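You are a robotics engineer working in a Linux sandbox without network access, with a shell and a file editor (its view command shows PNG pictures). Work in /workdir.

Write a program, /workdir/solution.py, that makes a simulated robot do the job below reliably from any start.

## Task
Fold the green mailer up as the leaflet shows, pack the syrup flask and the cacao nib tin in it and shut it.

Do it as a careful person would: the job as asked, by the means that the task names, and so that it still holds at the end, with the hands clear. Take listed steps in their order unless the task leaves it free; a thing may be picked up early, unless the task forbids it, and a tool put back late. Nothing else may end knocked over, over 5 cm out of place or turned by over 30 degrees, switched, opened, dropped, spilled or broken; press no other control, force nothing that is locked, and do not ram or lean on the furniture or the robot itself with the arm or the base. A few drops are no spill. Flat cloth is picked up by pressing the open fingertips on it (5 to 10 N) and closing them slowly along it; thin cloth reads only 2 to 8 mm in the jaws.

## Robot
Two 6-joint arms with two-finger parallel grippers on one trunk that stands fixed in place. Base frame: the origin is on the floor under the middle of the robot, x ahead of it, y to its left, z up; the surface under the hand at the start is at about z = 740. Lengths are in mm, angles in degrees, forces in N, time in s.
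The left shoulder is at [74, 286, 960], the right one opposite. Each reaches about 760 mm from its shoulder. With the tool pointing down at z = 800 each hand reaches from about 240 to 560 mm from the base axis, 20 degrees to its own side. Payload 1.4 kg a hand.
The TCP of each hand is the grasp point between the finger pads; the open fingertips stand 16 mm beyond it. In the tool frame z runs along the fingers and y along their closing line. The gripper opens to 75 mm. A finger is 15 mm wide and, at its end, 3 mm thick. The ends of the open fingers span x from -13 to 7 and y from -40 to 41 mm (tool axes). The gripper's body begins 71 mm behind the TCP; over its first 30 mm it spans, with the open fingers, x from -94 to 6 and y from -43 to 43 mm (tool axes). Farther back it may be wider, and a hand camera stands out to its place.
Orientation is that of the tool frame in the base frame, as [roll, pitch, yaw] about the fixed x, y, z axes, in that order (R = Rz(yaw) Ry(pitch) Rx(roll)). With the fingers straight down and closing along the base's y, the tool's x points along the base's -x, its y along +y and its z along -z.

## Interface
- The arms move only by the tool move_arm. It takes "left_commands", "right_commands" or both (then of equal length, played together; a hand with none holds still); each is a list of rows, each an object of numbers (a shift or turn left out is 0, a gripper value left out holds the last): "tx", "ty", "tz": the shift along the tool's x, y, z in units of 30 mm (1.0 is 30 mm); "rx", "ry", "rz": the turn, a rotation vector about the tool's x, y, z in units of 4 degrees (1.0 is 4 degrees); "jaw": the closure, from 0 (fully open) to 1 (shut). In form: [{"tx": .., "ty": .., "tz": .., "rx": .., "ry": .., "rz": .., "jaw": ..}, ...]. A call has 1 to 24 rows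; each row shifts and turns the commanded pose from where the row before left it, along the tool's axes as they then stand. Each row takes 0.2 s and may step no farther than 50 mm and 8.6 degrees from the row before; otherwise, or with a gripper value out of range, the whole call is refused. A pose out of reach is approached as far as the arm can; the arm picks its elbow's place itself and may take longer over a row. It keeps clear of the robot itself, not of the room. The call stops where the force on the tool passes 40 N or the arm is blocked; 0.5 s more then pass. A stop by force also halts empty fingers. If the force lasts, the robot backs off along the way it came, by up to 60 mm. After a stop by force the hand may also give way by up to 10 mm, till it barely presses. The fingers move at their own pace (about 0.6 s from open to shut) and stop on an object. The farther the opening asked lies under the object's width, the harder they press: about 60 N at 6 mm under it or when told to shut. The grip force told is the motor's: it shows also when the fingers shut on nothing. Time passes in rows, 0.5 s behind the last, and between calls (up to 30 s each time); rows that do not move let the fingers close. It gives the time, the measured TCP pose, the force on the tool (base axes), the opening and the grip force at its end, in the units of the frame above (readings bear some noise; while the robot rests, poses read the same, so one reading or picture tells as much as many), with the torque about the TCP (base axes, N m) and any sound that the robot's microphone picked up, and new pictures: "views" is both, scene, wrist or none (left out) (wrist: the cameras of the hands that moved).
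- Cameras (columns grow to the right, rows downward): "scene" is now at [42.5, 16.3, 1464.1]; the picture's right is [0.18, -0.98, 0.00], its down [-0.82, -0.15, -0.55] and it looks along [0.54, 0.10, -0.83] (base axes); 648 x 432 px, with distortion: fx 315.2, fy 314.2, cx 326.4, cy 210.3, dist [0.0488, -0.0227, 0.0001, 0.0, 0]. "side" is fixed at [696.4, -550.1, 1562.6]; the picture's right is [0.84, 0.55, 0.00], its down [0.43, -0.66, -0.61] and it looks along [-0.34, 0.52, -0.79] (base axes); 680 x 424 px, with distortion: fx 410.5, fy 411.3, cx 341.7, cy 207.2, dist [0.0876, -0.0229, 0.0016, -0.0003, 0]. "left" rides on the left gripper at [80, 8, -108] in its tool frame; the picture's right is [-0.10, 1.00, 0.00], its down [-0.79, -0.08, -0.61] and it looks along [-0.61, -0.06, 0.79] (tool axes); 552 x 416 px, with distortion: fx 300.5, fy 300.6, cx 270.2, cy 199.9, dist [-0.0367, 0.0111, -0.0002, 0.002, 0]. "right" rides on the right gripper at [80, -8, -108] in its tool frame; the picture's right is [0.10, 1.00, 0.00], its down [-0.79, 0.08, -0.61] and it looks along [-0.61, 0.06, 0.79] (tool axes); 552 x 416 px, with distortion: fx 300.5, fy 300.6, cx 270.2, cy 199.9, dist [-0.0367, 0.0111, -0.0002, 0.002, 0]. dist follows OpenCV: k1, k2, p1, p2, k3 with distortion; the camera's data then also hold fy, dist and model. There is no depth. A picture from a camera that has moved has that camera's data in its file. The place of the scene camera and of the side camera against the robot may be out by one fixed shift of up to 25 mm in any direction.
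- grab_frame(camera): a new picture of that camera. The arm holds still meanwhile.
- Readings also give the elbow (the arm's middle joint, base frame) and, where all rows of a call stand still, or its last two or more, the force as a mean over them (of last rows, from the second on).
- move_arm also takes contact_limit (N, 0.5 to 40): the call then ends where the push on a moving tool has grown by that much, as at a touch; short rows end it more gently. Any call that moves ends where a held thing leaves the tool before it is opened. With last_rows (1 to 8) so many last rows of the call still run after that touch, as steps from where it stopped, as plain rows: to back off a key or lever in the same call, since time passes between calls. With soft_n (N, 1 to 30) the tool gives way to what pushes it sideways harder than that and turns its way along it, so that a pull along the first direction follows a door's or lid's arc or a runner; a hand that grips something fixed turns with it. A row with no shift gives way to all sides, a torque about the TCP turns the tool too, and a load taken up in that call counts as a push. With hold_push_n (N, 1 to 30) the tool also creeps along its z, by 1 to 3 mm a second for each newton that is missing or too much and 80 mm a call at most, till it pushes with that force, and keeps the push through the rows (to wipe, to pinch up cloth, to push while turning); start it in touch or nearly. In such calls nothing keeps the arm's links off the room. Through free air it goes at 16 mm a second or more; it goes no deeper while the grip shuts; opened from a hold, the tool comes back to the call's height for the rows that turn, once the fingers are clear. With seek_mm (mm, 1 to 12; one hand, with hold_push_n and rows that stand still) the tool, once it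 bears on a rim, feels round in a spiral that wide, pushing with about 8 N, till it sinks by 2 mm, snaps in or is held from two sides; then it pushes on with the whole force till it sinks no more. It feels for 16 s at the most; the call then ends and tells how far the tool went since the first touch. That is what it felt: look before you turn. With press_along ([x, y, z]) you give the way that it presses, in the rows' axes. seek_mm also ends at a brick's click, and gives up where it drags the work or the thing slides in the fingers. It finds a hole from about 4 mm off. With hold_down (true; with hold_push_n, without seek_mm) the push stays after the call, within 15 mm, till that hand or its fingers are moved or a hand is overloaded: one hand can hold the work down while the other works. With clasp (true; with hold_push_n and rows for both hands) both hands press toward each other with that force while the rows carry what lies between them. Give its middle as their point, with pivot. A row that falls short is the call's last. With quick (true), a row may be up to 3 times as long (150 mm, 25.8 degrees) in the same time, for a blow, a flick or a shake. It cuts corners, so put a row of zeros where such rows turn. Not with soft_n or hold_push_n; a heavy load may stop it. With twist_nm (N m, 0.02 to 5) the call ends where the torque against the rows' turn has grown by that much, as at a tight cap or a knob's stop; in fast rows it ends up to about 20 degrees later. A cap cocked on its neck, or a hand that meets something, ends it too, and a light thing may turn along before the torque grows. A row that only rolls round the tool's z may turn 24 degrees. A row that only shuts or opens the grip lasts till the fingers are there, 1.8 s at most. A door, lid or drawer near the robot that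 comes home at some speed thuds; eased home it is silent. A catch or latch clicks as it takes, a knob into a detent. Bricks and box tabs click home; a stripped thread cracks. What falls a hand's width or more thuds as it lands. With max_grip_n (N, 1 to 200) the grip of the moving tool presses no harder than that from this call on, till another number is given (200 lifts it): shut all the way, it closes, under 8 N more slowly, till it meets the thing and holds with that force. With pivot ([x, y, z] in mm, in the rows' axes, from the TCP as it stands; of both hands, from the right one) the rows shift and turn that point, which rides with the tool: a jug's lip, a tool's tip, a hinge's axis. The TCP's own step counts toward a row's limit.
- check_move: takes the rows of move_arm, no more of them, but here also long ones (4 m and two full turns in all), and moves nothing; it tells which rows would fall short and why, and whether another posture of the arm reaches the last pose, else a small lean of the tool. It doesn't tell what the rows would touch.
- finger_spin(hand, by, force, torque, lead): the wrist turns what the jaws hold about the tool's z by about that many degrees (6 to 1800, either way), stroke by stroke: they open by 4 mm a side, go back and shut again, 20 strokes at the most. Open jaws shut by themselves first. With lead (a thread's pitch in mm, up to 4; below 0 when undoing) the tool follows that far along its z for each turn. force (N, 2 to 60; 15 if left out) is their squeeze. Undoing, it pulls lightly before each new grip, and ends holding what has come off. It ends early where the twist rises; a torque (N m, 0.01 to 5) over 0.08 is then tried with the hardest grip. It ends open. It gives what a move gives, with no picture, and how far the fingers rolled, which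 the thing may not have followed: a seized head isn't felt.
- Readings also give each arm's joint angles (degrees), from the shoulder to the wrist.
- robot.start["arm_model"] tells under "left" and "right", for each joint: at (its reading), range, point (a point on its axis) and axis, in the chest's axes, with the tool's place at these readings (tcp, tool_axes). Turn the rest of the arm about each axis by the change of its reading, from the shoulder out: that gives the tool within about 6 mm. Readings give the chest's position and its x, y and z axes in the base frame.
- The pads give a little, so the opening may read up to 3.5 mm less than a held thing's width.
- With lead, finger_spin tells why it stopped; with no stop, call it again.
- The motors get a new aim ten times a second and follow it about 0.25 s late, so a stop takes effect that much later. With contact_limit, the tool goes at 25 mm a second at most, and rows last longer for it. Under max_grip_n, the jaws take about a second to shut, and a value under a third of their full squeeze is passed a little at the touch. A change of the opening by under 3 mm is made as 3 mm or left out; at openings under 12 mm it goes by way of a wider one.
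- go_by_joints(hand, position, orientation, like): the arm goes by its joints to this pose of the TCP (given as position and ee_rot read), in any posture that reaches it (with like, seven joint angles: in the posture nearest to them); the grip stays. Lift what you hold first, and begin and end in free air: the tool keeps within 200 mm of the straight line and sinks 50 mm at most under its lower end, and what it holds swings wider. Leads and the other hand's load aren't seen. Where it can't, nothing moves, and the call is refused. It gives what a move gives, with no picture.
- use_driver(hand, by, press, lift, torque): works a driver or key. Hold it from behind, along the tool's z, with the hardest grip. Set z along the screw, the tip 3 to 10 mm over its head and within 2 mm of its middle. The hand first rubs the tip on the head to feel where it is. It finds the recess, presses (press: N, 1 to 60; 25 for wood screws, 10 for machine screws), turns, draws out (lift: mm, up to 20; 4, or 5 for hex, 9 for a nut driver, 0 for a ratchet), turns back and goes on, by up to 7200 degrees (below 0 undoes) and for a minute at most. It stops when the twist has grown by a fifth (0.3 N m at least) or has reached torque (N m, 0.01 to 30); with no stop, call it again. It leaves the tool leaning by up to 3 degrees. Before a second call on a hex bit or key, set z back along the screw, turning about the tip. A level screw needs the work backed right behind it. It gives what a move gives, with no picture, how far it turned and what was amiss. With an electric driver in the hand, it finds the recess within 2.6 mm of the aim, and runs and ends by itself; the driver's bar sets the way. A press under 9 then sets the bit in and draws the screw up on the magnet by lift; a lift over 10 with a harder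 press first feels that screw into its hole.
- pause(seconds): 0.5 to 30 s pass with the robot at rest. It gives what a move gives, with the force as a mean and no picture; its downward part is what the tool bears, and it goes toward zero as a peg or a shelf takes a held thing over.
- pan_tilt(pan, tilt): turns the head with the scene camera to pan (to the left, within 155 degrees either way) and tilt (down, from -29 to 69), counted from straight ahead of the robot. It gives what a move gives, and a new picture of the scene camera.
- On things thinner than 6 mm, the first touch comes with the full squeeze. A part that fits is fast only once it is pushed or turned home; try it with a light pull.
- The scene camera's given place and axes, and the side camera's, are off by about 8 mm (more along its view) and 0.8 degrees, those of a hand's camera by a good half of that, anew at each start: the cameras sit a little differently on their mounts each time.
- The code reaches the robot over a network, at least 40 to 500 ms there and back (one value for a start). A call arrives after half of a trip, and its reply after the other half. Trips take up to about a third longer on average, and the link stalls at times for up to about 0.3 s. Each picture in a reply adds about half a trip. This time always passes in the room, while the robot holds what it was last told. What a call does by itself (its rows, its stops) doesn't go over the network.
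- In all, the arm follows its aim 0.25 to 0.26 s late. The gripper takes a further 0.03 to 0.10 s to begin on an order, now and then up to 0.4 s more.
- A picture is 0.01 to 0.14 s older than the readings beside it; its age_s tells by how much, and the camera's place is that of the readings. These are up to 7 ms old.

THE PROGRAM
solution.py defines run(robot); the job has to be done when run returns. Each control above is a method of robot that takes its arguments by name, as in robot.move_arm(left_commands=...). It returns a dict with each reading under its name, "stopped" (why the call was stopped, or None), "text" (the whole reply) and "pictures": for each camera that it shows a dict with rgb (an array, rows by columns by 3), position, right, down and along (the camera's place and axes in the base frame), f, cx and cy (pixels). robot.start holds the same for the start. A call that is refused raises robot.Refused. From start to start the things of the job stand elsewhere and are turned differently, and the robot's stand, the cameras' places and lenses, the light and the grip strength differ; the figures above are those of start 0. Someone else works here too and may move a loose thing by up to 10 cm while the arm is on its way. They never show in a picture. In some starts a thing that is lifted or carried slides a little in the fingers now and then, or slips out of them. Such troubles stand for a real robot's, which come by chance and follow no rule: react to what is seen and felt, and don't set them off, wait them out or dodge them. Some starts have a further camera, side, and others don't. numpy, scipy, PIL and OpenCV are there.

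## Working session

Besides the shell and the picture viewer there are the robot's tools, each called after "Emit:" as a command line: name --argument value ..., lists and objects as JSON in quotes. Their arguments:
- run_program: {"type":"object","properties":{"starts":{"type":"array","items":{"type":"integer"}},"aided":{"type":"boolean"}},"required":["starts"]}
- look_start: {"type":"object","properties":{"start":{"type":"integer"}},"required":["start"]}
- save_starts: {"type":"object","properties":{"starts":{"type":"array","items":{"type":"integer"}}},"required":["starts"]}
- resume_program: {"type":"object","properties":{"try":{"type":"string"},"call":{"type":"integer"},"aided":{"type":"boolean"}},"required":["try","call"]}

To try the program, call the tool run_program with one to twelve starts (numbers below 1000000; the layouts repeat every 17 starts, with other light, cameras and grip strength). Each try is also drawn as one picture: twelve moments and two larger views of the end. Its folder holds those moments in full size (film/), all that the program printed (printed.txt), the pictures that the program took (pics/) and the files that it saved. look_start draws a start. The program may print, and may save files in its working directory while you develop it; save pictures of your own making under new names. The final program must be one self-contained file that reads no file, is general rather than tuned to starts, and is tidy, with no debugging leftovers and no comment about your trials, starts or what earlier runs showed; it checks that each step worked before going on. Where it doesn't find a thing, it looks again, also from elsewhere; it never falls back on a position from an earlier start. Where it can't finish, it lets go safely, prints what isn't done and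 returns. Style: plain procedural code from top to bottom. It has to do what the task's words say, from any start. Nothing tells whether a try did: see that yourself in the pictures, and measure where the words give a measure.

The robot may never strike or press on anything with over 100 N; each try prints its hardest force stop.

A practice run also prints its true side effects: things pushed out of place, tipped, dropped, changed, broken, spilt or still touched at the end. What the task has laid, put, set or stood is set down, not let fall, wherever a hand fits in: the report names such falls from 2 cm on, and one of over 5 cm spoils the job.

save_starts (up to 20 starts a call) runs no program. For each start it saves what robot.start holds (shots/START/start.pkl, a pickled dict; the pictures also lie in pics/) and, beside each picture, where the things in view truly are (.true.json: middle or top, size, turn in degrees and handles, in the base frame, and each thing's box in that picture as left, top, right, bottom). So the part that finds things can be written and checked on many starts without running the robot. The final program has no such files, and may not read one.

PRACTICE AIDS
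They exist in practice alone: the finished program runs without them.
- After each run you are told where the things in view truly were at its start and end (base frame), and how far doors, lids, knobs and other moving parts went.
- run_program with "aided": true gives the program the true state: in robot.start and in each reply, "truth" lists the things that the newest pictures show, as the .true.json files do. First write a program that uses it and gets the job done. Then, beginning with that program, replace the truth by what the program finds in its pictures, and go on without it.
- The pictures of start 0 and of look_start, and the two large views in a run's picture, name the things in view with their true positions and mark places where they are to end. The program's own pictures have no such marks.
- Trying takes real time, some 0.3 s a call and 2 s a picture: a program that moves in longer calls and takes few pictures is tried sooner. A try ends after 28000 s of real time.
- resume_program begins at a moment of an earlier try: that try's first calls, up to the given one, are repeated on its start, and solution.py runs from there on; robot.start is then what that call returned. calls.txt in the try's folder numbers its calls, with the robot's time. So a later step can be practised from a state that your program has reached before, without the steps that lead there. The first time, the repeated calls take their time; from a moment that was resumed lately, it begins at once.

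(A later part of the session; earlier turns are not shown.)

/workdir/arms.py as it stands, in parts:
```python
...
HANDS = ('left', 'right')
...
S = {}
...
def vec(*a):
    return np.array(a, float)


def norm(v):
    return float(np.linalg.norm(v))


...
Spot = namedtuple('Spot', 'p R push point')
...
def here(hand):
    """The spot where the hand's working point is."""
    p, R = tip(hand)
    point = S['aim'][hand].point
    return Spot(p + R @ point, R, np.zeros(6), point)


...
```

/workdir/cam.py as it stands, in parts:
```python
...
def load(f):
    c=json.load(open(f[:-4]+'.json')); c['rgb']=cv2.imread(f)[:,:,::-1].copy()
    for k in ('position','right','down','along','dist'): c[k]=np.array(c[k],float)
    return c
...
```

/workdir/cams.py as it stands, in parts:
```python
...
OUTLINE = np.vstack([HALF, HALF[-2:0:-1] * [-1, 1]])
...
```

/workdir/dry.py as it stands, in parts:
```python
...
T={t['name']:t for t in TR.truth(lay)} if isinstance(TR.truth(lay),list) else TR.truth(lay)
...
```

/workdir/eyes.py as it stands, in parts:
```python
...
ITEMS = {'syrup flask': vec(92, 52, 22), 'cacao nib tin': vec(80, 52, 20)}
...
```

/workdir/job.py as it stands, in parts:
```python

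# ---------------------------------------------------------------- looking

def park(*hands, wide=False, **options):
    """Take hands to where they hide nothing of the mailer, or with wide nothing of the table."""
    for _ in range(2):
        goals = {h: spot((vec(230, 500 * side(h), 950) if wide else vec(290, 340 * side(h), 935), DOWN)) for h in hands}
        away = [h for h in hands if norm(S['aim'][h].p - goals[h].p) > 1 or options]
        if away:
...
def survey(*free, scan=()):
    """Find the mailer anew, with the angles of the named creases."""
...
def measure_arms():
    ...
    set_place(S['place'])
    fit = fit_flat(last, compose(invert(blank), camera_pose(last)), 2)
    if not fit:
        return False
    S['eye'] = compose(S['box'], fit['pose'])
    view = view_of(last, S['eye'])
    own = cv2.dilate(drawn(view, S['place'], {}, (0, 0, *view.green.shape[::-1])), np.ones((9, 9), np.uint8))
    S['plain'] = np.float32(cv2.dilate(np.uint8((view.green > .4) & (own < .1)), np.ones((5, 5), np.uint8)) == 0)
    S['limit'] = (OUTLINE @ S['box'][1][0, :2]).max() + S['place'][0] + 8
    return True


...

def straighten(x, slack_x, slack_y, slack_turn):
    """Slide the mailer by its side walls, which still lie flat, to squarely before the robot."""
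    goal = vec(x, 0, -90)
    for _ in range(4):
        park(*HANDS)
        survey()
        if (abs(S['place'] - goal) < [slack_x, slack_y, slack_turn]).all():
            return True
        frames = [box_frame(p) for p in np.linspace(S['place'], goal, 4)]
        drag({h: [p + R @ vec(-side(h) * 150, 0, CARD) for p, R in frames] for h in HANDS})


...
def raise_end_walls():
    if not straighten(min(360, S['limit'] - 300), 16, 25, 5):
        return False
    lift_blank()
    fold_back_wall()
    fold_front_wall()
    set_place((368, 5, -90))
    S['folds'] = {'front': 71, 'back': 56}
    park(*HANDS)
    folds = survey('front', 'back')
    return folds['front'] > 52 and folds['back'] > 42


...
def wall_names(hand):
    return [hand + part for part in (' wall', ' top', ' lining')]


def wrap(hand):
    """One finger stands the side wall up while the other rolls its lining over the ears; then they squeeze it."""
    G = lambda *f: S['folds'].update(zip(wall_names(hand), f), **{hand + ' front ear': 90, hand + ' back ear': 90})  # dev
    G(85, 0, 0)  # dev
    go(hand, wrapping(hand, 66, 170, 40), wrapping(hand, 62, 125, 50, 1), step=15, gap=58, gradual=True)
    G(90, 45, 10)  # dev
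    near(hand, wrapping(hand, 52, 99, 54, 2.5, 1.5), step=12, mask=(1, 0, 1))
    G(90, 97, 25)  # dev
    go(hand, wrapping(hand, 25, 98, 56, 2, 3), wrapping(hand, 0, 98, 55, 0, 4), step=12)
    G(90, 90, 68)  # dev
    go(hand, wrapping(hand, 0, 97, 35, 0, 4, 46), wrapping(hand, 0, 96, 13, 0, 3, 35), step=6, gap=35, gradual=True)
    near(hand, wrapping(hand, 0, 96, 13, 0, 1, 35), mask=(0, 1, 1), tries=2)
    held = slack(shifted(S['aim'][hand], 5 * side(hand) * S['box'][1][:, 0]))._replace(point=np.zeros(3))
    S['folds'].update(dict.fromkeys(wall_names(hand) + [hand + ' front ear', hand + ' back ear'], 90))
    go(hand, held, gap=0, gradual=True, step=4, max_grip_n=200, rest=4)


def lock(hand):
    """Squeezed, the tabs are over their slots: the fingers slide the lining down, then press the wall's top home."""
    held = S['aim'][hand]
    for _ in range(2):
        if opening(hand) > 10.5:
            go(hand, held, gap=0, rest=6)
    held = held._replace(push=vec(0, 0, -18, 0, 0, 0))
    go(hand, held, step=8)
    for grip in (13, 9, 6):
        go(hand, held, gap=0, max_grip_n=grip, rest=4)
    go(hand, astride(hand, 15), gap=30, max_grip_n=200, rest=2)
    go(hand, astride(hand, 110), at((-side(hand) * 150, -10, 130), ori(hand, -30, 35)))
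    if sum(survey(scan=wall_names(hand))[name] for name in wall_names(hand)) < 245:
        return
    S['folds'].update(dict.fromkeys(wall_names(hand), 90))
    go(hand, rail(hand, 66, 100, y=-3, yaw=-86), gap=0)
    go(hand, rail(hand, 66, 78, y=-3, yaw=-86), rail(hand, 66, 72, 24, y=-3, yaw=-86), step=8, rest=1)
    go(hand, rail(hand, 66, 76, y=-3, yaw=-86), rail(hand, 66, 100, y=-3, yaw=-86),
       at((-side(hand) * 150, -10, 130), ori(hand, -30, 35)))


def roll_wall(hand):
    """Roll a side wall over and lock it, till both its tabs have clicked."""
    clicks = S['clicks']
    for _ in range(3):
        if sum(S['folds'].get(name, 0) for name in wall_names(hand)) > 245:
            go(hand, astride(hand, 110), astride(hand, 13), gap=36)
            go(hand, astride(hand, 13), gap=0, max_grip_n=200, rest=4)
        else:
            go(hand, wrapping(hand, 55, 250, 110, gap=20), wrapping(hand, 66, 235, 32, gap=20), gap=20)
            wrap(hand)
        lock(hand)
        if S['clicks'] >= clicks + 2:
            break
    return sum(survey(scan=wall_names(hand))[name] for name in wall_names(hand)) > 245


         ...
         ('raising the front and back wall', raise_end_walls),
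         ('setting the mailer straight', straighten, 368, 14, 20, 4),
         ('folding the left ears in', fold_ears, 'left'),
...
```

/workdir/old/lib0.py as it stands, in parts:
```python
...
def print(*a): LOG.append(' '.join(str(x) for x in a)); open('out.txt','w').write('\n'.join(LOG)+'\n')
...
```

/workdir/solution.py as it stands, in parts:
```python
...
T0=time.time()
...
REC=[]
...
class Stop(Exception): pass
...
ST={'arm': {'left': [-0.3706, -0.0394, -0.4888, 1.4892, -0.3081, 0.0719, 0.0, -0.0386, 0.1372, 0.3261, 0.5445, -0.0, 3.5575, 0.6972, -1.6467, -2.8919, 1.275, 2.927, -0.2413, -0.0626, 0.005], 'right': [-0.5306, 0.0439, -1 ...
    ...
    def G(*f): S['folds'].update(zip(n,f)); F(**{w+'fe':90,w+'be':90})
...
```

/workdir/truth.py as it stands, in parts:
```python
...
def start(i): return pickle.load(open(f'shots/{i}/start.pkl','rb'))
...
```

```bash
cd /workdir && python3 - <<'E'
s=open('job.py').read()
import re
s=re.sub(r"x, out, back = \([0-9, ]*\) if","x, out, back = (46, 18, 12) if",s)
s=s.replace('''def wrap(hand):''','''def rolled(hand):
    return sum(S['folds'].get(name, 0) for name in wall_names(hand)) > 245


def wrap(hand):''')
s=s.replace('''    if sum(survey(scan=wall_names(hand))[name] for name in wall_names(hand)) < 245:
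        return
''','''    survey(scan=wall_names(hand))
    if not rolled(hand):
        return
''')
s=s.replace('''        if sum(S['folds'].get(name, 0) for name in wall_names(hand)) > 245:
''','''        if rolled(hand):
''')
s=s.replace('''    return sum(survey(scan=wall_names(hand))[name] for name in wall_names(hand)) > 245
''','''    survey(scan=wall_names(hand))
    return rolled(hand)
''')
open('job.py','w').write(s)
E
for i in 0 2 3 4 5 6 7 8; do echo "#### $i"; python3 dry.py $i 0:3 2>&1 | grep -v "fold_\|== \|lift_blank 23[3-9]\|lift_blank 24\|The mailer" | cut -c1-170; done > d1.txt &
cd /workdir; for i in 9 10 11 12 13 14 15 16; do echo "#### $i"; python3 dry.py $i 0:3 2>&1 | grep -v "fold_\|== \|lift_blank 23[3-9]\|lift_blank 24\|The mailer" | cut -c1-170; done > d2.txt; wait; cat d1.txt d2.txt
```

```text
#### 0
10 t26 park 11 l 15 | boxitem -2.8 left_lining syrup
19 t49 park 11 r 15 | boxitem -2.8 left_lining syrup
28 t69 drag 128 r 6 | item 11.6 f+1.1 cacao r 1
29 t72 drag 130 r 11 | item 11.6 f+1.1 cacao r 0
#### 2
1 t3 park 11 lr 13 | ik 9 r [38  8 91 79 89 38] 0
10 t26 park 11 l 15 | boxitem 7.8 right_lining cacao
19 t48 park 11 r 15 | boxitem 7.8 right_lining cacao
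22 t55 drag 128 l 6 | item 14.9 f-1.1 syrup l 1
23 t58 drag 130 l 11 | item 14.9 f-1.1 syrup l 0
36 t88 scoop 206 r 3 | plate 13.7 cam  r 2
37 t91 scoop 208 r 9 | plate 14.1 cam  r 0
38 t93 scoop 210 r 8 | plate 7.6 cam  r 7
39 t96 scoop 212 r 11 | plate -4.6 cam  r 6
40 t98 lift_blank 228 r 4 | plate -17.9 cam  r 3
41 t99 lift_blank 229 r 5 | plate -18.5 cam  r 1
#### 3
10 t24 park 11 l 15 | boxitem -2.8 right_wing cacao
19 t47 park 11 r 15 | boxitem -2.8 right_wing cacao
22 t55 drag 128 r 8 | item 7.4 f+1.1 cacao r 1
23 t61 drag 130 r 23 | item 7.4 f+1.1 cacao r 0
#### 4
1 t3 park 11 lr 13 | ik 5 l [24  8 86 82 89 24] 0 | boxitem 5.6 right_wing cacao
2 t7 measure_arms 74 l 14 | boxitem 5.6 right_wing cacao
3 t9 measure_arms 74 l 8 | boxitem 5.6 right_wing cacao
4 t12 measure_arms 74 l 8 | boxitem 5.6 right_wing cacao
5 t14 measure_arms 74 l 5 | boxitem 5.6 right_wing cacao
6 t16 measure_arms 74 l 8 | boxitem 5.6 right_wing cacao
7 t18 measure_arms 74 l 8 | boxitem 5.6 right_wing cacao
8 t20 measure_arms 74 l 4 | boxitem 5.6 right_wing cacao
9 t22 measure_arms 74 l 6 | boxitem 5.6 right_wing cacao
11 t29 measure_arms 74 r 14 | boxitem 5.6 right_wing cacao
12 t32 measure_arms 74 r 8 | boxitem 5.6 right_wing cacao
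13 t34 measure_arms 74 r 8 | boxitem 5.6 right_wing cacao
14 t36 measure_arms 74 r 5 | boxitem 5.6 right_wing cacao
15 t38 measure_arms 74 r 8 | boxitem 5.6 right_wing cacao
16 t41 measure_arms 74 r 8 | boxitem 5.6 right_wing cacao
17 t42 measure_arms 74 r 4 | boxitem 5.6 right_wing cacao
18 t44 measure_arms 74 r 6 | boxitem 5.6 right_wing cacao
20 t51 drag 126 r 12 | boxitem 5.6 right_wing cacao
21 t53 drag 127 r 3 | boxitem 5.6 right_wing cacao
22 t54 drag 128 r 4 | boxitem 5.6 right_wing cacao
23 t58 drag 130 r 13 | boxitem 5.6 right_wing cacao
24 t60 drag 132 r 5 | boxitem 5.6 right_wing cacao
39 t97 scoop 212 r 10 | plate 8.1 cam  r 5
40 t99 lift_blank 228 r 4 | plate -3.7 cam  r 3
41 t101 lift_blank 229 r 5 | plate -4.4 cam  r 1
#### 5
22 t53 drag 128 l 6 | item 13.4 f-1.1 syrup l 1
23 t56 drag 130 l 11 | item 13.4 f-1.1 syrup l 0
28 t67 drag 128 r 5 | item 13.6 f+1.1 cacao r 1
29 t71 drag 130 r 17 | item 13.6 f+1.1 cacao r 0
#### 6
1 t2 park 11 lr 5 | ik 8 r [-19   2  96  80  90 -19] 0
10 t24 park 11 l 15 | boxitem 1.7 left_lining syrup
19 t47 park 11 r 15 | boxitem 1.7 left_lining syrup
#### 7
42 t99 scoop 206 r 3 | plate 9.2 cam  r 2
43 t102 scoop 208 r 9 | plate 9.8 cam  r 0
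44 t104 scoop 210 r 8 | plate 2.4 cam  r 7
45 t107 scoop 212 r 10 | plate -10.7 cam  r 5
46 t108 lift_blank 228 r 4 | plate -22.6 cam  r 3
47 t110 lift_blank 229 r 5 | plate -23.3 cam  r 1
#### 8
1 t3 park 11 lr 10 | boxitem 11.0 left_lining syrup
2 t6 measure_arms 74 l 14 | boxitem 11.0 left_lining syrup
3 t9 measure_arms 74 l 8 | boxitem 11.0 left_lining syrup
4 t11 measure_arms 74 l 8 | boxitem 11.0 left_lining syrup
5 t13 measure_arms 74 l 5 | boxitem 11.0 left_lining syrup
6 t15 measure_arms 74 l 8 | boxitem 11.0 left_lining syrup
7 t18 measure_arms 74 l 8 | boxitem 11.0 left_lining syrup
8 t19 measure_arms 74 l 4 | boxitem 11.0 left_lining syrup
9 t21 measure_arms 74 l 6 | boxitem 11.0 left_lining syrup
11 t29 measure_arms 74 r 14 | boxitem 11.0 left_lining syrup
12 t31 measure_arms 74 r 8 | boxitem 11.0 left_lining syrup
13 t34 measure_arms 74 r 8 | boxitem 11.0 left_lining syrup
14 t35 measure_arms 74 r 5 | boxitem 11.0 left_lining syrup
15 t38 measure_arms 74 r 8 | boxitem 11.0 left_lining syrup
16 t40 measure_arms 74 r 8 | boxitem 11.0 left_lining syrup
17 t42 measure_arms 74 r 4 | boxitem 11.0 left_lining syrup
18 t44 measure_arms 74 r 6 | boxitem 11.0 left_lining syrup
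20 t50 drag 126 l 10 | boxitem 11.0 left_lining syrup
21 t52 drag 127 l 3 | boxitem 11.0 left_lining syrup
22 t53 drag 128 l 3 | boxitem 11.0 left_lining syrup
23 t55 drag 130 l 7 | boxitem 11.0 left_lining syrup
24 t57 drag 132 l 5 | boxitem 11.0 left_lining syrup
#### 9
1 t3 park 11 lr 13 | ik 9 r [38  9 91 78 90 38] 0
#### 10
28 t67 drag 128 r 6 | item 11.9 f+1.1 cacao r 1
29 t70 drag 130 r 14 | item 11.9 f+1.1 cacao r 1
#### 11
28 t69 drag 128 r 8 | item 6.2 f+1.1 cacao r 1
29 t73 drag 130 r 14 | item 6.2 f+1.1 cacao r 1
#### 12
#### 13
1 t4 park 11 lr 14 | ik 8 r [36  8 91 80 90 36] 1
22 t55 drag 128 l 7 | item 11.4 f-1.1 syrup l 1
23 t58 drag 130 l 11 | item 11.4 f-1.1 syrup l 0
28 t70 drag 128 r 6 | item 11.8 f+1.1 cacao r 1
29 t73 drag 130 r 14 | item 11.8 f+1.1 cacao r 1
#### 14
1 t4 park 11 lr 14 | ik 8 l [37  8 90 80 89 37] 1
10 t26 park 11 l 15 | boxitem 3.1 left_lining syrup
19 t48 park 11 r 15 | boxitem 3.1 left_lining syrup
#### 15
28 t68 drag 128 r 6 | item 11.9 f+1.1 cacao r 1
29 t72 drag 130 r 14 | item 11.9 f+1.1 cacao r 1
#### 16
1 t3 park 11 lr 13 | ik 7 l [39 10 88 80 89 39] 0
10 t26 park 11 l 15 | boxitem -0.4 left_lining syrup
19 t48 park 11 r 15 | boxitem -0.4 left_lining syrup
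44 t106 scoop 210 r 8 | plate 10.3 cam  r 7
45 t109 scoop 212 r 10 | plate -2.5 cam  r 5
46 t110 lift_blank 228 r 4 | plate -14.4 cam  r 3
47 t112 lift_blank 229 r 5 | plate -15.1 cam  r 1
```

```bash
cd /workdir && python3 - <<'E'
s=open('job.py').read()
s=s.replace("""    S['limit'] = (OUTLINE @ S['box'][1][0, :2]).max() + S['place'][0] + 8
""","""    S['limit'] = max(ROOM, (OUTLINE @ S['box'][1][0, :2]).max() + S['place'][0] + 8)
""")
s=s.replace("""# ---------------------------------------------------------------- looking

""","""# ---------------------------------------------------------------- looking

# how far ahead the folding needs the table; a blank that lies farther out shows more of it to be free
ROOM = 612


""")
s=s.replace('''def straighten(x, slack_x, slack_y, slack_turn):
    """Slide the mailer by its side walls, which still lie flat, to squarely before the robot."""
    goal = vec(x, 0, -90)
''','''def straighten(goal, leeway):
    """Slide the mailer by its side walls, which still lie flat, to a place before the robot."""
''')
s=s.replace("(abs(S['place'] - goal) < [slack_x, slack_y, slack_turn]).all()","(abs(S['place'] - goal) < leeway).all()")
s=s.replace("straighten(min(360, S['limit'] - 300), 16, 25, 5)","straighten((min(360, S['limit'] - 303), 0, -85), (14, 25, 5))")
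s=s.replace("straighten, 368, 14, 20, 4)","straighten, (368, 0, -90), (14, 20, 4))")
open('job.py','w').write(s)
E
cat > harness.py <<'E'


import pickle, time, zlib, base64, sys, traceback
np.set_printoptions(precision=0, suppress=True, linewidth=250)
LOG=[]; CALLS=[0]; TRUE={}; SEEN={}; REC=[]; PICS=[0]
NAME={'front wall':'front','back wall':'back','lid':'lid','tuck flap':'tuck'}
for h_ in HANDS:
    for a_,b_ in (('outer wall','wall'),('wall top','top'),('inner wall','lining'),('front ear','front ear'),('back ear','back ear'),('lid wing','wing')): NAME[h_+' '+a_]=h_+' '+b_
def short(n): return n if ' ' not in n else n[0].upper()+''.join(w[0] for w in n.split()[1:]) if 'ear' in n else n[0].upper()+n.split()[1][:3]
def log(*a):
    with open('out.txt','a') as f: f.write(' '.join(str(x) for x in a)+'\n')
def iv(v): return '('+' '.join('%d'%round(x) for x in v)+')'
class Spy:
    def __init__(s,r): s.r=r; s.start=r.start
    def __getattr__(s,n):
        f=getattr(s.r,n)
        def g(**k):
            o=f(**k); CALLS[0]+=1
            for t in o.get('truth',[]):
                if 'now' in t and t['name'][13:] in NAME: TRUE[NAME[t['name'][13:]]]=round(t['now'])
                elif t['name']=='green mailer': TRUE['box']=iv([*t['centre'],t['yaw'],t['tilt']])
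                elif t['name'] in ITEMS: TRUE[t['name'][:5]]=iv([*t['centre'],t['yaw'],t['tilt']])
            if n=='move_arm': moved(k,o)
            return o
        return g
def changes():
    o=['%s=%s'%(short(k),v) for k,v in TRUE.items() if v!=SEEN.get(k,0) and (isinstance(v,str) or abs(v-SEEN.get(k,0))>1)]
    SEEN.update({k:v for k,v in TRUE.items() if isinstance(v,str) or abs(v-SEEN.get(k,0))>1}); return ' '.join(o)
def caller():
    f=sys._getframe(2)
    while f and f.f_code.co_name in ('g','moved','move','go','go_both','near','track','pinch','<listcomp>','<lambda>','survey','survey_','scene_view','<genexpr>','wrist_view','find_item_'): f=f.f_back
    return '%s:%d'%(f.f_code.co_name,f.f_lineno-OFFSET)
def moved(k,o):
    S['reply']=o; parts=[]; B=S.get('box',(np.zeros(3),np.eye(3)))
    for h in HANDS:
        if h+'_commands' in k:
            p=here(h).p; d=B[1].T@(S['aim'][h].p-p)
            parts.append('%s%s lag%s F%s o%.0f'%(h[0],iv(B[1].T@(p-B[0])),iv(d),iv(B[1].T@vec(*o[h+'_ft_force'])),o[h+'_opening']))
    log(CALLS[0],'t%.0f'%o['t'],caller(),*parts,'|',changes(),*['!! '+str(o[x])[:150] for x in ('heard','stopped') if o.get(x)],*(['!! SHORT'] if 'as far as the arm can' in o['text'] else []))
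survey_,fit_,find_item_,attempt_,calibrate_,withdraw_,run_=survey,fit_mailer,find_item,attempt,calibrate,withdraw,run
LAST=[None]
def fit_mailer(view,place,folds,free=(),scan=()):
    r=fit_(view,place,folds,free,scan); LAST[0]=r[2]
    REC.append(dict(call=CALLS[0],pose=view.pose,known=np.packbits(view.known>.5),place=place,folds=dict(folds),free=tuple(free),scan=tuple(scan),out=r,true=dict(TRUE),picture={k:v for k,v in view.picture.items() if k!='rgb'},jpg=cv2.imencode('.png',view.picture['rgb'])[1] if r[2]>9 else None))
    return r
def survey(*free,**k):
    t=time.process_time(); who=caller()
    try: return survey_(*free,**k)
    finally:
        names=list(dict.fromkeys([*k.get('scan',()),*free]))
        log(CALLS[0],'  SURVEY',who,iv(S['place']),'true',TRUE.get('box'),'amiss %.2f'%LAST[0],*['%s %.0f/%s'%(short(n),S['folds'].get(n,0),TRUE.get(n)) for n in names],'cpu %.1f'%(time.process_time()-t),'|',changes())
def find_item(view,name):
    r=find_item_(view,name); log(CALLS[0],'  ITEM',name,None if r is None else iv(r),'true',TRUE.get(name[:5])); return r
def calibrate(views,tips,*a):
    t=time.process_time(); r=calibrate_(views,tips,*a)
    log('  CAL',[len(v) for v in views.values()],[len(v) for v in tips.values()],'rms %.2f'%r,iv(S['place']),'true',TRUE.get('box'),'cpu %.1f'%(time.process_time()-t)); return r
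def withdraw():
    log('  WITHDRAW',S['why'])
    for c in ('side','scene'):
        if c in S['robot'].start['pictures'] or c in S.get('cameras',()): S['robot'].grab_frame(camera=c)
    log(CALLS[0],'   ',changes()); withdraw_()
def plain(x):
    if isinstance(x,Spot): return ('Spot',*x)
    if isinstance(x,dict): return {k:plain(v) for k,v in x.items()}
    return x
def unplain(x):
    if isinstance(x,tuple) and x and isinstance(x[0],str) and x[0]=='Spot': return Spot(*x[1:])
    if isinstance(x,dict): return {k:unplain(v) for k,v in x.items()}
    return x
STAGE=[0]; FIRST=[0]
def attempt(step,*a):
    k=STAGE[0]; STAGE[0]+=1
    if k<FIRST[0] or k>UPTO: return True
    if k==FIRST[0] and ST:
        S.update(unplain(STATE[0]['S'])); TRUE.update(STATE[0]['true']); SEEN.update(TRUE); CALLS[0]=STATE[0]['calls']; S['reply']={**STATE[0]['reply'],'pictures':{}}
    S.setdefault('cameras',list(S['robot'].start.get('pictures',{})))
    state=dict(S=plain({x:v for x,v in S.items() if x not in('robot','reply')}),true=TRUE,calls=CALLS[0],stage=k,reply={x:v for x,v in S['reply'].items() if x not in('pictures','truth')})
    open('s%d.state'%k,'w').write(base64.b64encode(zlib.compress(pickle.dumps(state))).decode())
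    log('== STAGE',k,step.__name__,*a,'call',CALLS[0],'t',S['reply']['t'],'real %.0f'%(time.time()-T0))
    def tried(*a):
        r=step(*a); log('== RESULT',k,step.__name__,r,'|',' '.join('%s=%s'%(short(n),v) for n,v in TRUE.items() if v)); return r
    try: return attempt_(tried,*a)
    finally: pickle.dump(REC,open('rec.pkl','wb'))
STATE=[]; T0=time.time()
def run(robot):
    spy=Spy(robot)
    if ST:
        states=[pickle.loads(zlib.decompress(base64.b64decode(s))) for s in ST]
        STATE.append(min(states,key=lambda s:sum(norm(vec(*s['reply'][h+'_joint angles'])-robot.start[h+'_joint angles']) for h in HANDS if h+'_joint angles' in robot.start)+abs(s['reply']['t']-robot.start['t'])))
        FIRST[0]=STATE[0]['stage']; spy.start={**STATE[0]['reply'],'pictures':{h:dict(position=[0,0,0],right=[1,0,0],down=[0,1,0],along=[0,0,1]) for h in HANDS}}
    try: run_(spy)
    except Exception:
        log('CRASH',traceback.format_exc()); print('CRASH')
    log('== END t',S['reply']['t'],'real %.0f'%(time.time()-T0))
E
cat > mk.py <<'E'
"""python3 mk.py [final] | [upto=K] [runs/xxx/sK.state ...]"""
import sys,py_compile
parts=[''.join(l for l in open(f) if not l.rstrip().endswith('# dev')) for f in ('arms.py','cams.py','mailer.py','eyes.py','job.py')]
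src=''.join(parts)
if sys.argv[1:]!=['final']:
    upto=[int(a[5:]) for a in sys.argv[1:] if a.startswith('upto=')] or [99]
    off=''.join(parts[:4]).count('\n')
    src+='\nOFFSET=%d; UPTO=%d\nST=%r\n'%(off,upto[0],[open(a).read() for a in sys.argv[1:] if a.endswith('.state')])+open('harness.py').read()
    open('job_built.py','w').write(parts[4])
open('solution.py','w').write(src); py_compile.compile('solution.py',doraise=True); print(src.count('\n'),'lines')
E
rm -f mk.sh dr.sh; python3 mk.py; python3 -m pyflakes solution.py 2>&1 | head; for i in 2 7; do python3 dry.py $i 0:3 2>&1 | grep -v "fold_\|lift_blank 23[3-9]\|lift_blank 24\|The mailer" | cut -c1-170; done; head -5 runs/045_start1/calls.txt; tail -3 runs/045_start1/calls.txt; python3 -c "
import pickle;s=pickle.load(open('shots/1/start.pkl','rb'));print(list(s))"
```

```text
1550 lines
python3.13: No module named pyflakes
1 t3 park 15 lr 13 | ik 9 r [38  8 91 79 89 38] 0
10 t26 park 15 l 15 | boxitem 7.8 right_lining cacao
19 t48 park 15 r 15 | boxitem 7.8 right_lining cacao
== 0 measure_arms True t48 calls 19 [287.   2. -89.]
22 t55 drag 132 l 6 | item 14.9 f-1.1 syrup l 1
23 t58 drag 134 l 11 | item 14.9 f-1.1 syrup l 0
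== 1 clear_item syrup flask True t62 calls 25 [287.   2. -89.]
== 2 clear_item cacao nib tin True t76 calls 31 [287.   2. -89.]
== 3 raise_end_walls True t161 calls 65 [368.   5. -90.]
== 0 measure_arms True t48 calls 19 [277. -43. -84.]
== 1 clear_item syrup flask True t61 calls 25 [277. -43. -84.]
== 2 clear_item cacao nib tin True t73 calls 31 [277. -43. -84.]
== 3 raise_end_walls True t159 calls 65 [368.   5. -90.]
1 2.2 s move_arm
2 2.4 s grab_frame
3 5.4 s move_arm
4 8.1 s move_arm
5 10.8 s move_arm
315 557.2 s move_arm
316 557.5 s grab_frame
317 557.9 s grab_frame
['stopped', 'text', 't', 'left_position', 'left_ee_rot', 'left_ft_force', 'left_ft_torque', 'left_opening', 'left_grasp_force', 'left_joint angles', 'left_elbow', 'right_position', 'right_ee_rot', 'right_ft_force', 'right_ft_torque', 'right_opening', 'right_grasp_force', 'right_joint angles', 'right_elbow', 'chest position', 'chest axes', 'head pan, tilt', 'pictures', 'arm_model']
```

```bash
cd /workdir && python3 - <<'E'
s=open('harness.py').read()
s=s.replace("            o=f(**k); CALLS[0]+=1\n","            o=f(**k); CALLS[0]+=1\n            if o.get('t',0)>s.start['t']+CAP: raise SystemError('time cap')\n")
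s=s.replace("LOG=[];","CAP=1100; LOG=[];")
open('harness.py','w').write(s)
E
cat > smoke.py <<'E'
import pickle,os,numpy as np
from scipy.spatial.transform import Rotation
st=pickle.load(open('shots/1/start.pkl','rb')); G={'__name__':'x'}; src=open('solution.py').read(); os.chdir('drydir'); os.system('rm -f out.txt'); exec(compile(src,'solution.py','exec'),G); S=G['S']
class F:
    start=st
    def __getattr__(s,n):
        def f(**k):
            r=dict(st)
            for h in ('left','right'):
                p,R=S['command'][h]; r[h+'_position']=list(p-16*R[:,2]); r[h+'_ee_rot']=list(Rotation.from_matrix(R).as_euler('xyz',degrees=True))
            return r
        return f
G['run'](F())
E
python3 mk.py && time python3 smoke.py && head -8 drydir/out.txt && tail -8 drydir/out.txt
```

```text
1551 lines
Not done: finding the mailer, making room round the flask, making room round the tin, raising the front and back wall, setting the mailer straight, folding the left ears in, folding the right ears in, creasing the right wall, rolling the right wall over, rolling the left wall over, packing the flask, packing the tin, folding the wings, folding the tuck flap, shutting the lid. 
== STAGE 0 measure_arms call 0 t 0.0 real 0
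1 t0 park:15 l(230 500 950) lag(0 0 0) F(0 1 -1) o75 r(230 -500 950) lag(0 0 0) F(0 0 -1) o75 | 
3 t0 measure_arms:78 l(-110 0 95) lag(0 0 0) F(-1 0 -1) o75 | 
4 t0 measure_arms:78 l(-90 -10 90) lag(0 0 0) F(-1 0 -1) o75 | 
5 t0 measure_arms:78 l(-40 -10 110) lag(0 0 0) F(-1 0 -1) o75 | 
6 t0 measure_arms:78 l(-130 -10 70) lag(0 0 0) F(-1 0 -1) o75 | 
7 t0 measure_arms:78 l(-10 -20 80) lag(0 0 0) F(-1 0 -1) o75 | 
8 t0 measure_arms:78 l(-50 30 80) lag(0 0 0) F(-1 0 -1) o75 | 
59 t0 measure_arms:78 r(90 0 70) lag(0 0 0) F(0 0 -1) o75 | 
60 t0 park:15 r(506 -155 210) lag(0 0 0) F(0 0 -1) o75 | 
== RESULT 0 measure_arms False | 
  WITHDRAW 
63     
64 t0 withdraw:730 l(-334 -95 195) lag(0 0 0) F(-1 0 -1) o75 | 
65 t0 withdraw:730 r(346 -95 195) lag(0 0 0) F(0 0 -1) o75 | 
== END t 0.0 real 20
real	0m20.332s
user	0m18.665s
sys	0m1.748s
```

Emit:
run_program --starts '[0,1,2,3,4,5,6,7,8,10,11,13]' --aided true

```text
start 0: the program ran to its end; ended at 55 s after 23 calls; force stops 0; side effects: none; picture: runs/046_start0/film.png
truly, at the start (base frame, mm): green mailer middle [317.0, -108.0, 741.0], turned -82.0 degrees; syrup flask middle [333.0, 226.0, 751.0], turned 20.0 degrees; green mailer inside top [321.0, -107.0, 743.0], turned -82.0 degrees; cacao nib tin middle [545.0, -312.0, 750.0], turned -115.0 degrees; green mailer left wall top middle [293.0, 56.0, 741.0], turned to 0.0 degrees (shut 90.0, open 0.0); green mailer left outer wall middle [299.0, 19.0, 741.0], turned to -0.0 degrees (shut 90.0, open 0.0); green mailer left inner wall middle [288.0, 93.0, 741.0], turned to 0.0 degrees (shut 90.0, open 0.0); green mailer left front ear middle [212.0, -7.0, 741.0], turned to -0.0 degrees (shut 90.0, open 0.0); green mailer left back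 ear middle [389.0, 19.0, 741.0], turned to 0.0 degrees (shut 90.0, open 0.0); green mailer front wall middle [228.0, -121.0, 741.0], turned to 0.0 degrees (shut 90.0, open 0.0); green mailer back wall middle [408.0, -95.0, 741.0], turned to -0.0 degrees (shut 90.0, open 0.0); green mailer left lid wing middle [480.0, 25.0, 741.0], turned to 0.0 degrees (shut 90.0, open 0.0); green mailer right inner wall middle [347.0, -309.0, 741.0], turned to 0.0 degrees (shut 90.0, open 0.0); green mailer lid middle [496.0, -82.0, 741.0], turned to -0.0 degrees (shut 90.0, open 0.0); green mailer right wall top middle [342.0, -272.0, 741.0], turned to 0.0 degrees (shut 90.0, open 0.0); green mailer right front ear middle [246.0, -235.0, 741.0], turned to -0.0 degrees (shut 90.0, open 0.0)
truly, at the end (base frame, mm): green mailer middle [317.0, -108.0, 741.0], turned -82.0 degrees; syrup flask middle [333.0, 226.0, 751.0], turned 20.0 degrees; green mailer inside top [321.0, -107.0, 743.0], turned -82.0 degrees; cacao nib tin middle [545.0, -312.0, 750.0], turned -115.0 degrees; green mailer right inner wall middle [347.0, -309.0, 741.0], turned to 0.0 degrees (shut 90.0, open 0.0); green mailer right wall top middle [342.0, -272.0, 741.0], turned to 0.0 degrees (shut 90.0, open 0.0); green mailer right front ear middle [246.0, -235.0, 741.0], turned to -0.0 degrees (shut 90.0, open 0.0); basil capsule middle [397.0, 745.0, 751.0], turned -90.0 degrees; green mailer right outer wall middle [336.0, -235.0, 741.0], turned to -0.0 degrees (shut 90.0, open 0.0); cacao capsule middle [327.0, 805.0, 751.0], turned -90.0 degrees; green mailer right back ear middle [423.0, -209.0, 741.0], turned to 0.0 degrees (shut 90.0, open 0.0); valve needle middle [482.0, 826.0, 785.0], turned -90.0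 degrees
truly, parts that move: green mailer left wall top turns from 90 (shut) to 0 (open) degrees: 0 at the start, 0 to 0 on the way, 0 at the end; green mailer left outer wall turns from 90 (shut) to 0 (open) degrees: -0 at the start, -0 to -0 on the way, -0 at the end; green mailer left inner wall turns from 90 (shut) to 0 (open) degrees: 0 at the start, 0 to 0 on the way, 0 at the end; green mailer left front ear turns from 90 (shut) to 0 (open) degrees: -0 at the start, -0 to -0 on the way, -0 at the end; green mailer left back ear turns from 90 (shut) to 0 (open) degrees: 0 at the start, 0 to 0 on the way, 0 at the end; green mailer front wall turns from 90 (shut) to 0 (open) degrees: 0 at the start, 0 to 0 on the way, 0 at the end; green mailer back wall turns from 90 (shut) to 0 (open) degrees: -0 at the start, -0 to -0 on the way, -0 at the end; green mailer left lid wing turns from 90 (shut) to 0 (open) degrees: 0 at the start, 0 to 0 on the way, 0 at the end
CRASH

start 1: the program ran to its end; ended at 493 s after 228 calls; force stops 1, the hardest at 40 N; side effects: none; picture: runs/046_start1/film.png
truly, at the start (base frame, mm): green mailer middle [377.0, 31.0, 741.0], turned -87.0 degrees; syrup flask middle [363.0, 335.0, 751.0], turned 62.0 degrees; green mailer inside top [381.0, 31.0, 743.0], turned -87.0 degrees; cacao nib tin middle [369.0, -333.0, 750.0], turned 85.0 degrees; green mailer left outer wall middle [370.0, 159.0, 741.0], turned to -0.0 degrees (shut 90.0, open 0.0); green mailer left wall top middle [368.0, 197.0, 741.0], turned to 0.0 degrees (shut 90.0, open 0.0); green mailer right front ear middle [294.0, -89.0, 741.0], turned to -0.0 degrees (shut 90.0, open 0.0); green mailer left inner wall middle [366.0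, 234.0, 741.0], turned to 0.0 degrees (shut 90.0, open 0.0); green mailer right outer wall middle [384.0, -97.0, 741.0], turned to -0.0 degrees (shut 90.0, open 0.0); green mailer right wall top middle [386.0, -134.0, 741.0], turned to 0.0 degrees (shut 90.0, open 0.0); green mailer left front ear middle [281.0, 141.0, 741.0], turned to -0.0 degrees (shut 90.0, open 0.0); green mailer right inner wall middle [388.0, -172.0, 741.0], turned to 0.0 degrees (shut 90.0, open 0.0); green mailer left back ear middle [460.0, 151.0, 741.0], turned to 0.0 degrees (shut 90.0, open 0.0); green mailer front wall middle [287.0, 26.0, 741.0], turned to 0.0 degrees (shut 90.0, open 0.0); green mailer right back ear middle [473.0, -79.0, 741.0], turned to 0.0 degrees (shut 90.0, open 0.0); green mailer back wall middle [468.0, 36.0, 741.0], turned to -0.0 degrees (shut 90.0, open 0.0)
truly, at the end (base frame, mm): green mailer middle [363.0, -76.0, 741.0], turned -85.0 degrees; syrup flask middle [364.0, 441.0, 751.0], turned 81.0 degrees; green mailer inside top [367.0, -76.0, 743.0], turned -85.0 degrees; cacao nib tin middle [373.0, -418.0, 750.0], turned 72.0 degrees; green mailer right wall top middle [374.0, -197.0, 808.0], turned to 34.4 degrees (shut 90.0, open 0.0); green mailer right inner wall middle [371.0, -163.0, 817.0], turned to 69.8 degrees (shut 90.0, open 0.0); green mailer right front ear middle [327.0, -170.0, 781.0], turned to 89.5 degrees (shut 90.0, open 0.0); green mailer right outer wall middle [372.0, -183.0, 773.0], turned to 65.3 degrees (shut 90.0, open 0.0); green mailer right lid wing middle [479.0, -174.0, 854.0], turned to 0.3 degrees (shut 90.0, open 0.0); green mailer right back ear middle [418.0, -164.0, 782.0], turned to 83.9 degrees (shut 90.0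, open 0.0); green mailer left inner wall middle [346.0, 126.0, 742.0], turned to -0.0 degrees (shut 90.0, open 0.0); green mailer front wall middle [295.0, -82.0, 774.0], turned to 69.6 degrees (shut 90.0, open 0.0); green mailer left wall top middle [349.0, 89.0, 742.0], turned to 0.1 degrees (shut 90.0, open 0.0); green mailer lid middle [470.0, -67.0, 855.0], turned to 0.8 degrees (shut 90.0, open 0.0); green mailer tuck flap middle [504.0, -64.0, 933.0], turned to 1.1 degrees (shut 90.0, open 0.0); green mailer back wall middle [434.0, -70.0, 773.0], turned to 65.4 degrees (shut 90.0, open 0.0)
truly, parts that move: green mailer left outer wall turns from 90 (shut) to 0 (open) degrees: -0 at the start, -1.5 to 0.8 on the way, 0 at the end; green mailer left wall top turns from 90 (shut) to 0 (open) degrees: 0 at the start, 0 to 0.1 on the way, 0.1 at the end; green mailer right front ear turns from 90 (shut) to 0 (open) degrees: -0 at the start, -1.9 to 161.9 on the way, 89.5 at the end; green mailer left inner wall turns from 90 (shut) to 0 (open) degrees: 0 at the start, 0 to 0 on the way, -0 at the end; green mailer right outer wall turns from 90 (shut) to 0 (open) degrees: -0 at the start, -0 to 122.5 on the way, 65.3 at the end; green mailer right wall top turns from 90 (shut) to 0 (open) degrees: 0 at the start, -2.2 to 78.7 on the way, 34.4 at the end; green mailer left front ear turns from 90 (shut) to 0 (open) degrees: -0 at the start, -1.4 to 161.5 on the way, 83.1 at the end; green mailer right inner wall turns from 90 (shut) to 0 (open) degrees: 0 at the start, -2.3 to 116.4 on the way, 69.8 at the end
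Not done: rolling the right wall over, rolling the left wall over, packing the flask, packing the tin, folding the wings, folding the tuck flap, shutting the lid. stopped in row 12 (right hand): the force on the tool passed its limit at 40 N (the readings are from after the stop); the commanded pose is now the measured one

start 2: the program ran to its end; ended at 81 s after 31 calls; force stops 0; side effects: none; picture: runs/046_start2/film.png
truly, at the start (base frame, mm): green mailer middle [287.0, 2.0, 741.0], turned -89.0 degrees; syrup flask middle [522.0, 306.0, 751.0], turned 67.0 degrees; green mailer inside top [291.0, 2.0, 743.0], turned -89.0 degrees; cacao nib tin middle [456.0, -232.0, 750.0], turned -27.0 degrees; green mailer right outer wall middle [290.0, -126.0, 741.0], turned to -0.0 degrees (shut 90.0, open 0.0); green mailer right front ear middle [200.0, -115.0, 741.0], turned to -0.0 degrees (shut 90.0, open 0.0); green mailer right wall top middle [291.0, -164.0, 741.0], turned to 0.0 degrees (shut 90.0, open 0.0); green mailer front wall middle [197.0, 0.0, 741.0], turned to 0.0 degrees (shut 90.0, open 0.0); green mailer right back ear middle [379.0, -111.0, 741.0], turned to 0.0 degrees (shut 90.0, open 0.0); green mailer right inner wall middle [291.0, -201.0, 741.0], turned to 0.0 degrees (shut 90.0, open 0.0); green mailer back wall middle [378.0, 4.0, 741.0], turned to -0.0 degrees (shut 90.0, open 0.0); green mailer left front ear middle [195.0, 115.0, 741.0], turned to -0.0 degrees (shut 90.0, open 0.0); green mailer left outer wall middle [285.0, 130.0, 741.0], turned to -0.0 degrees (shut 90.0, open 0.0); green mailer right lid wing middle [470.0, -102.0, 741.0], turned to 0.0 degrees (shut 90.0, open 0.0); green mailer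 lid middle [468.0, 6.0, 741.0], turned to -0.0 degrees (shut 90.0, open 0.0); green mailer left back ear middle [375.0, 119.0, 741.0], turned to 0.0 degrees (shut 90.0, open 0.0)
truly, at the end (base frame, mm): green mailer middle [287.0, 2.0, 741.0], turned -89.0 degrees; syrup flask middle [443.0, 425.0, 751.0], turned 82.0 degrees; green mailer inside top [291.0, 2.0, 743.0], turned -89.0 degrees; cacao nib tin middle [456.0, -232.0, 750.0], turned -27.0 degrees; green mailer left inner wall middle [283.0, 205.0, 741.0], turned to 0.0 degrees (shut 90.0, open 0.0); green mailer right inner wall middle [291.0, -201.0, 741.0], turned to 0.0 degrees (shut 90.0, open 0.0); green mailer left wall top middle [284.0, 168.0, 741.0], turned to 0.0 degrees (shut 90.0, open 0.0); green mailer right wall top middle [291.0, -164.0, 741.0], turned to 0.0 degrees (shut 90.0, open 0.0); green mailer left outer wall middle [285.0, 130.0, 741.0], turned to -0.0 degrees (shut 90.0, open 0.0); green mailer left front ear middle [195.0, 115.0, 741.0], turned to -0.0 degrees (shut 90.0, open 0.0); green mailer right outer wall middle [290.0, -126.0, 741.0], turned to -0.0 degrees (shut 90.0, open 0.0)
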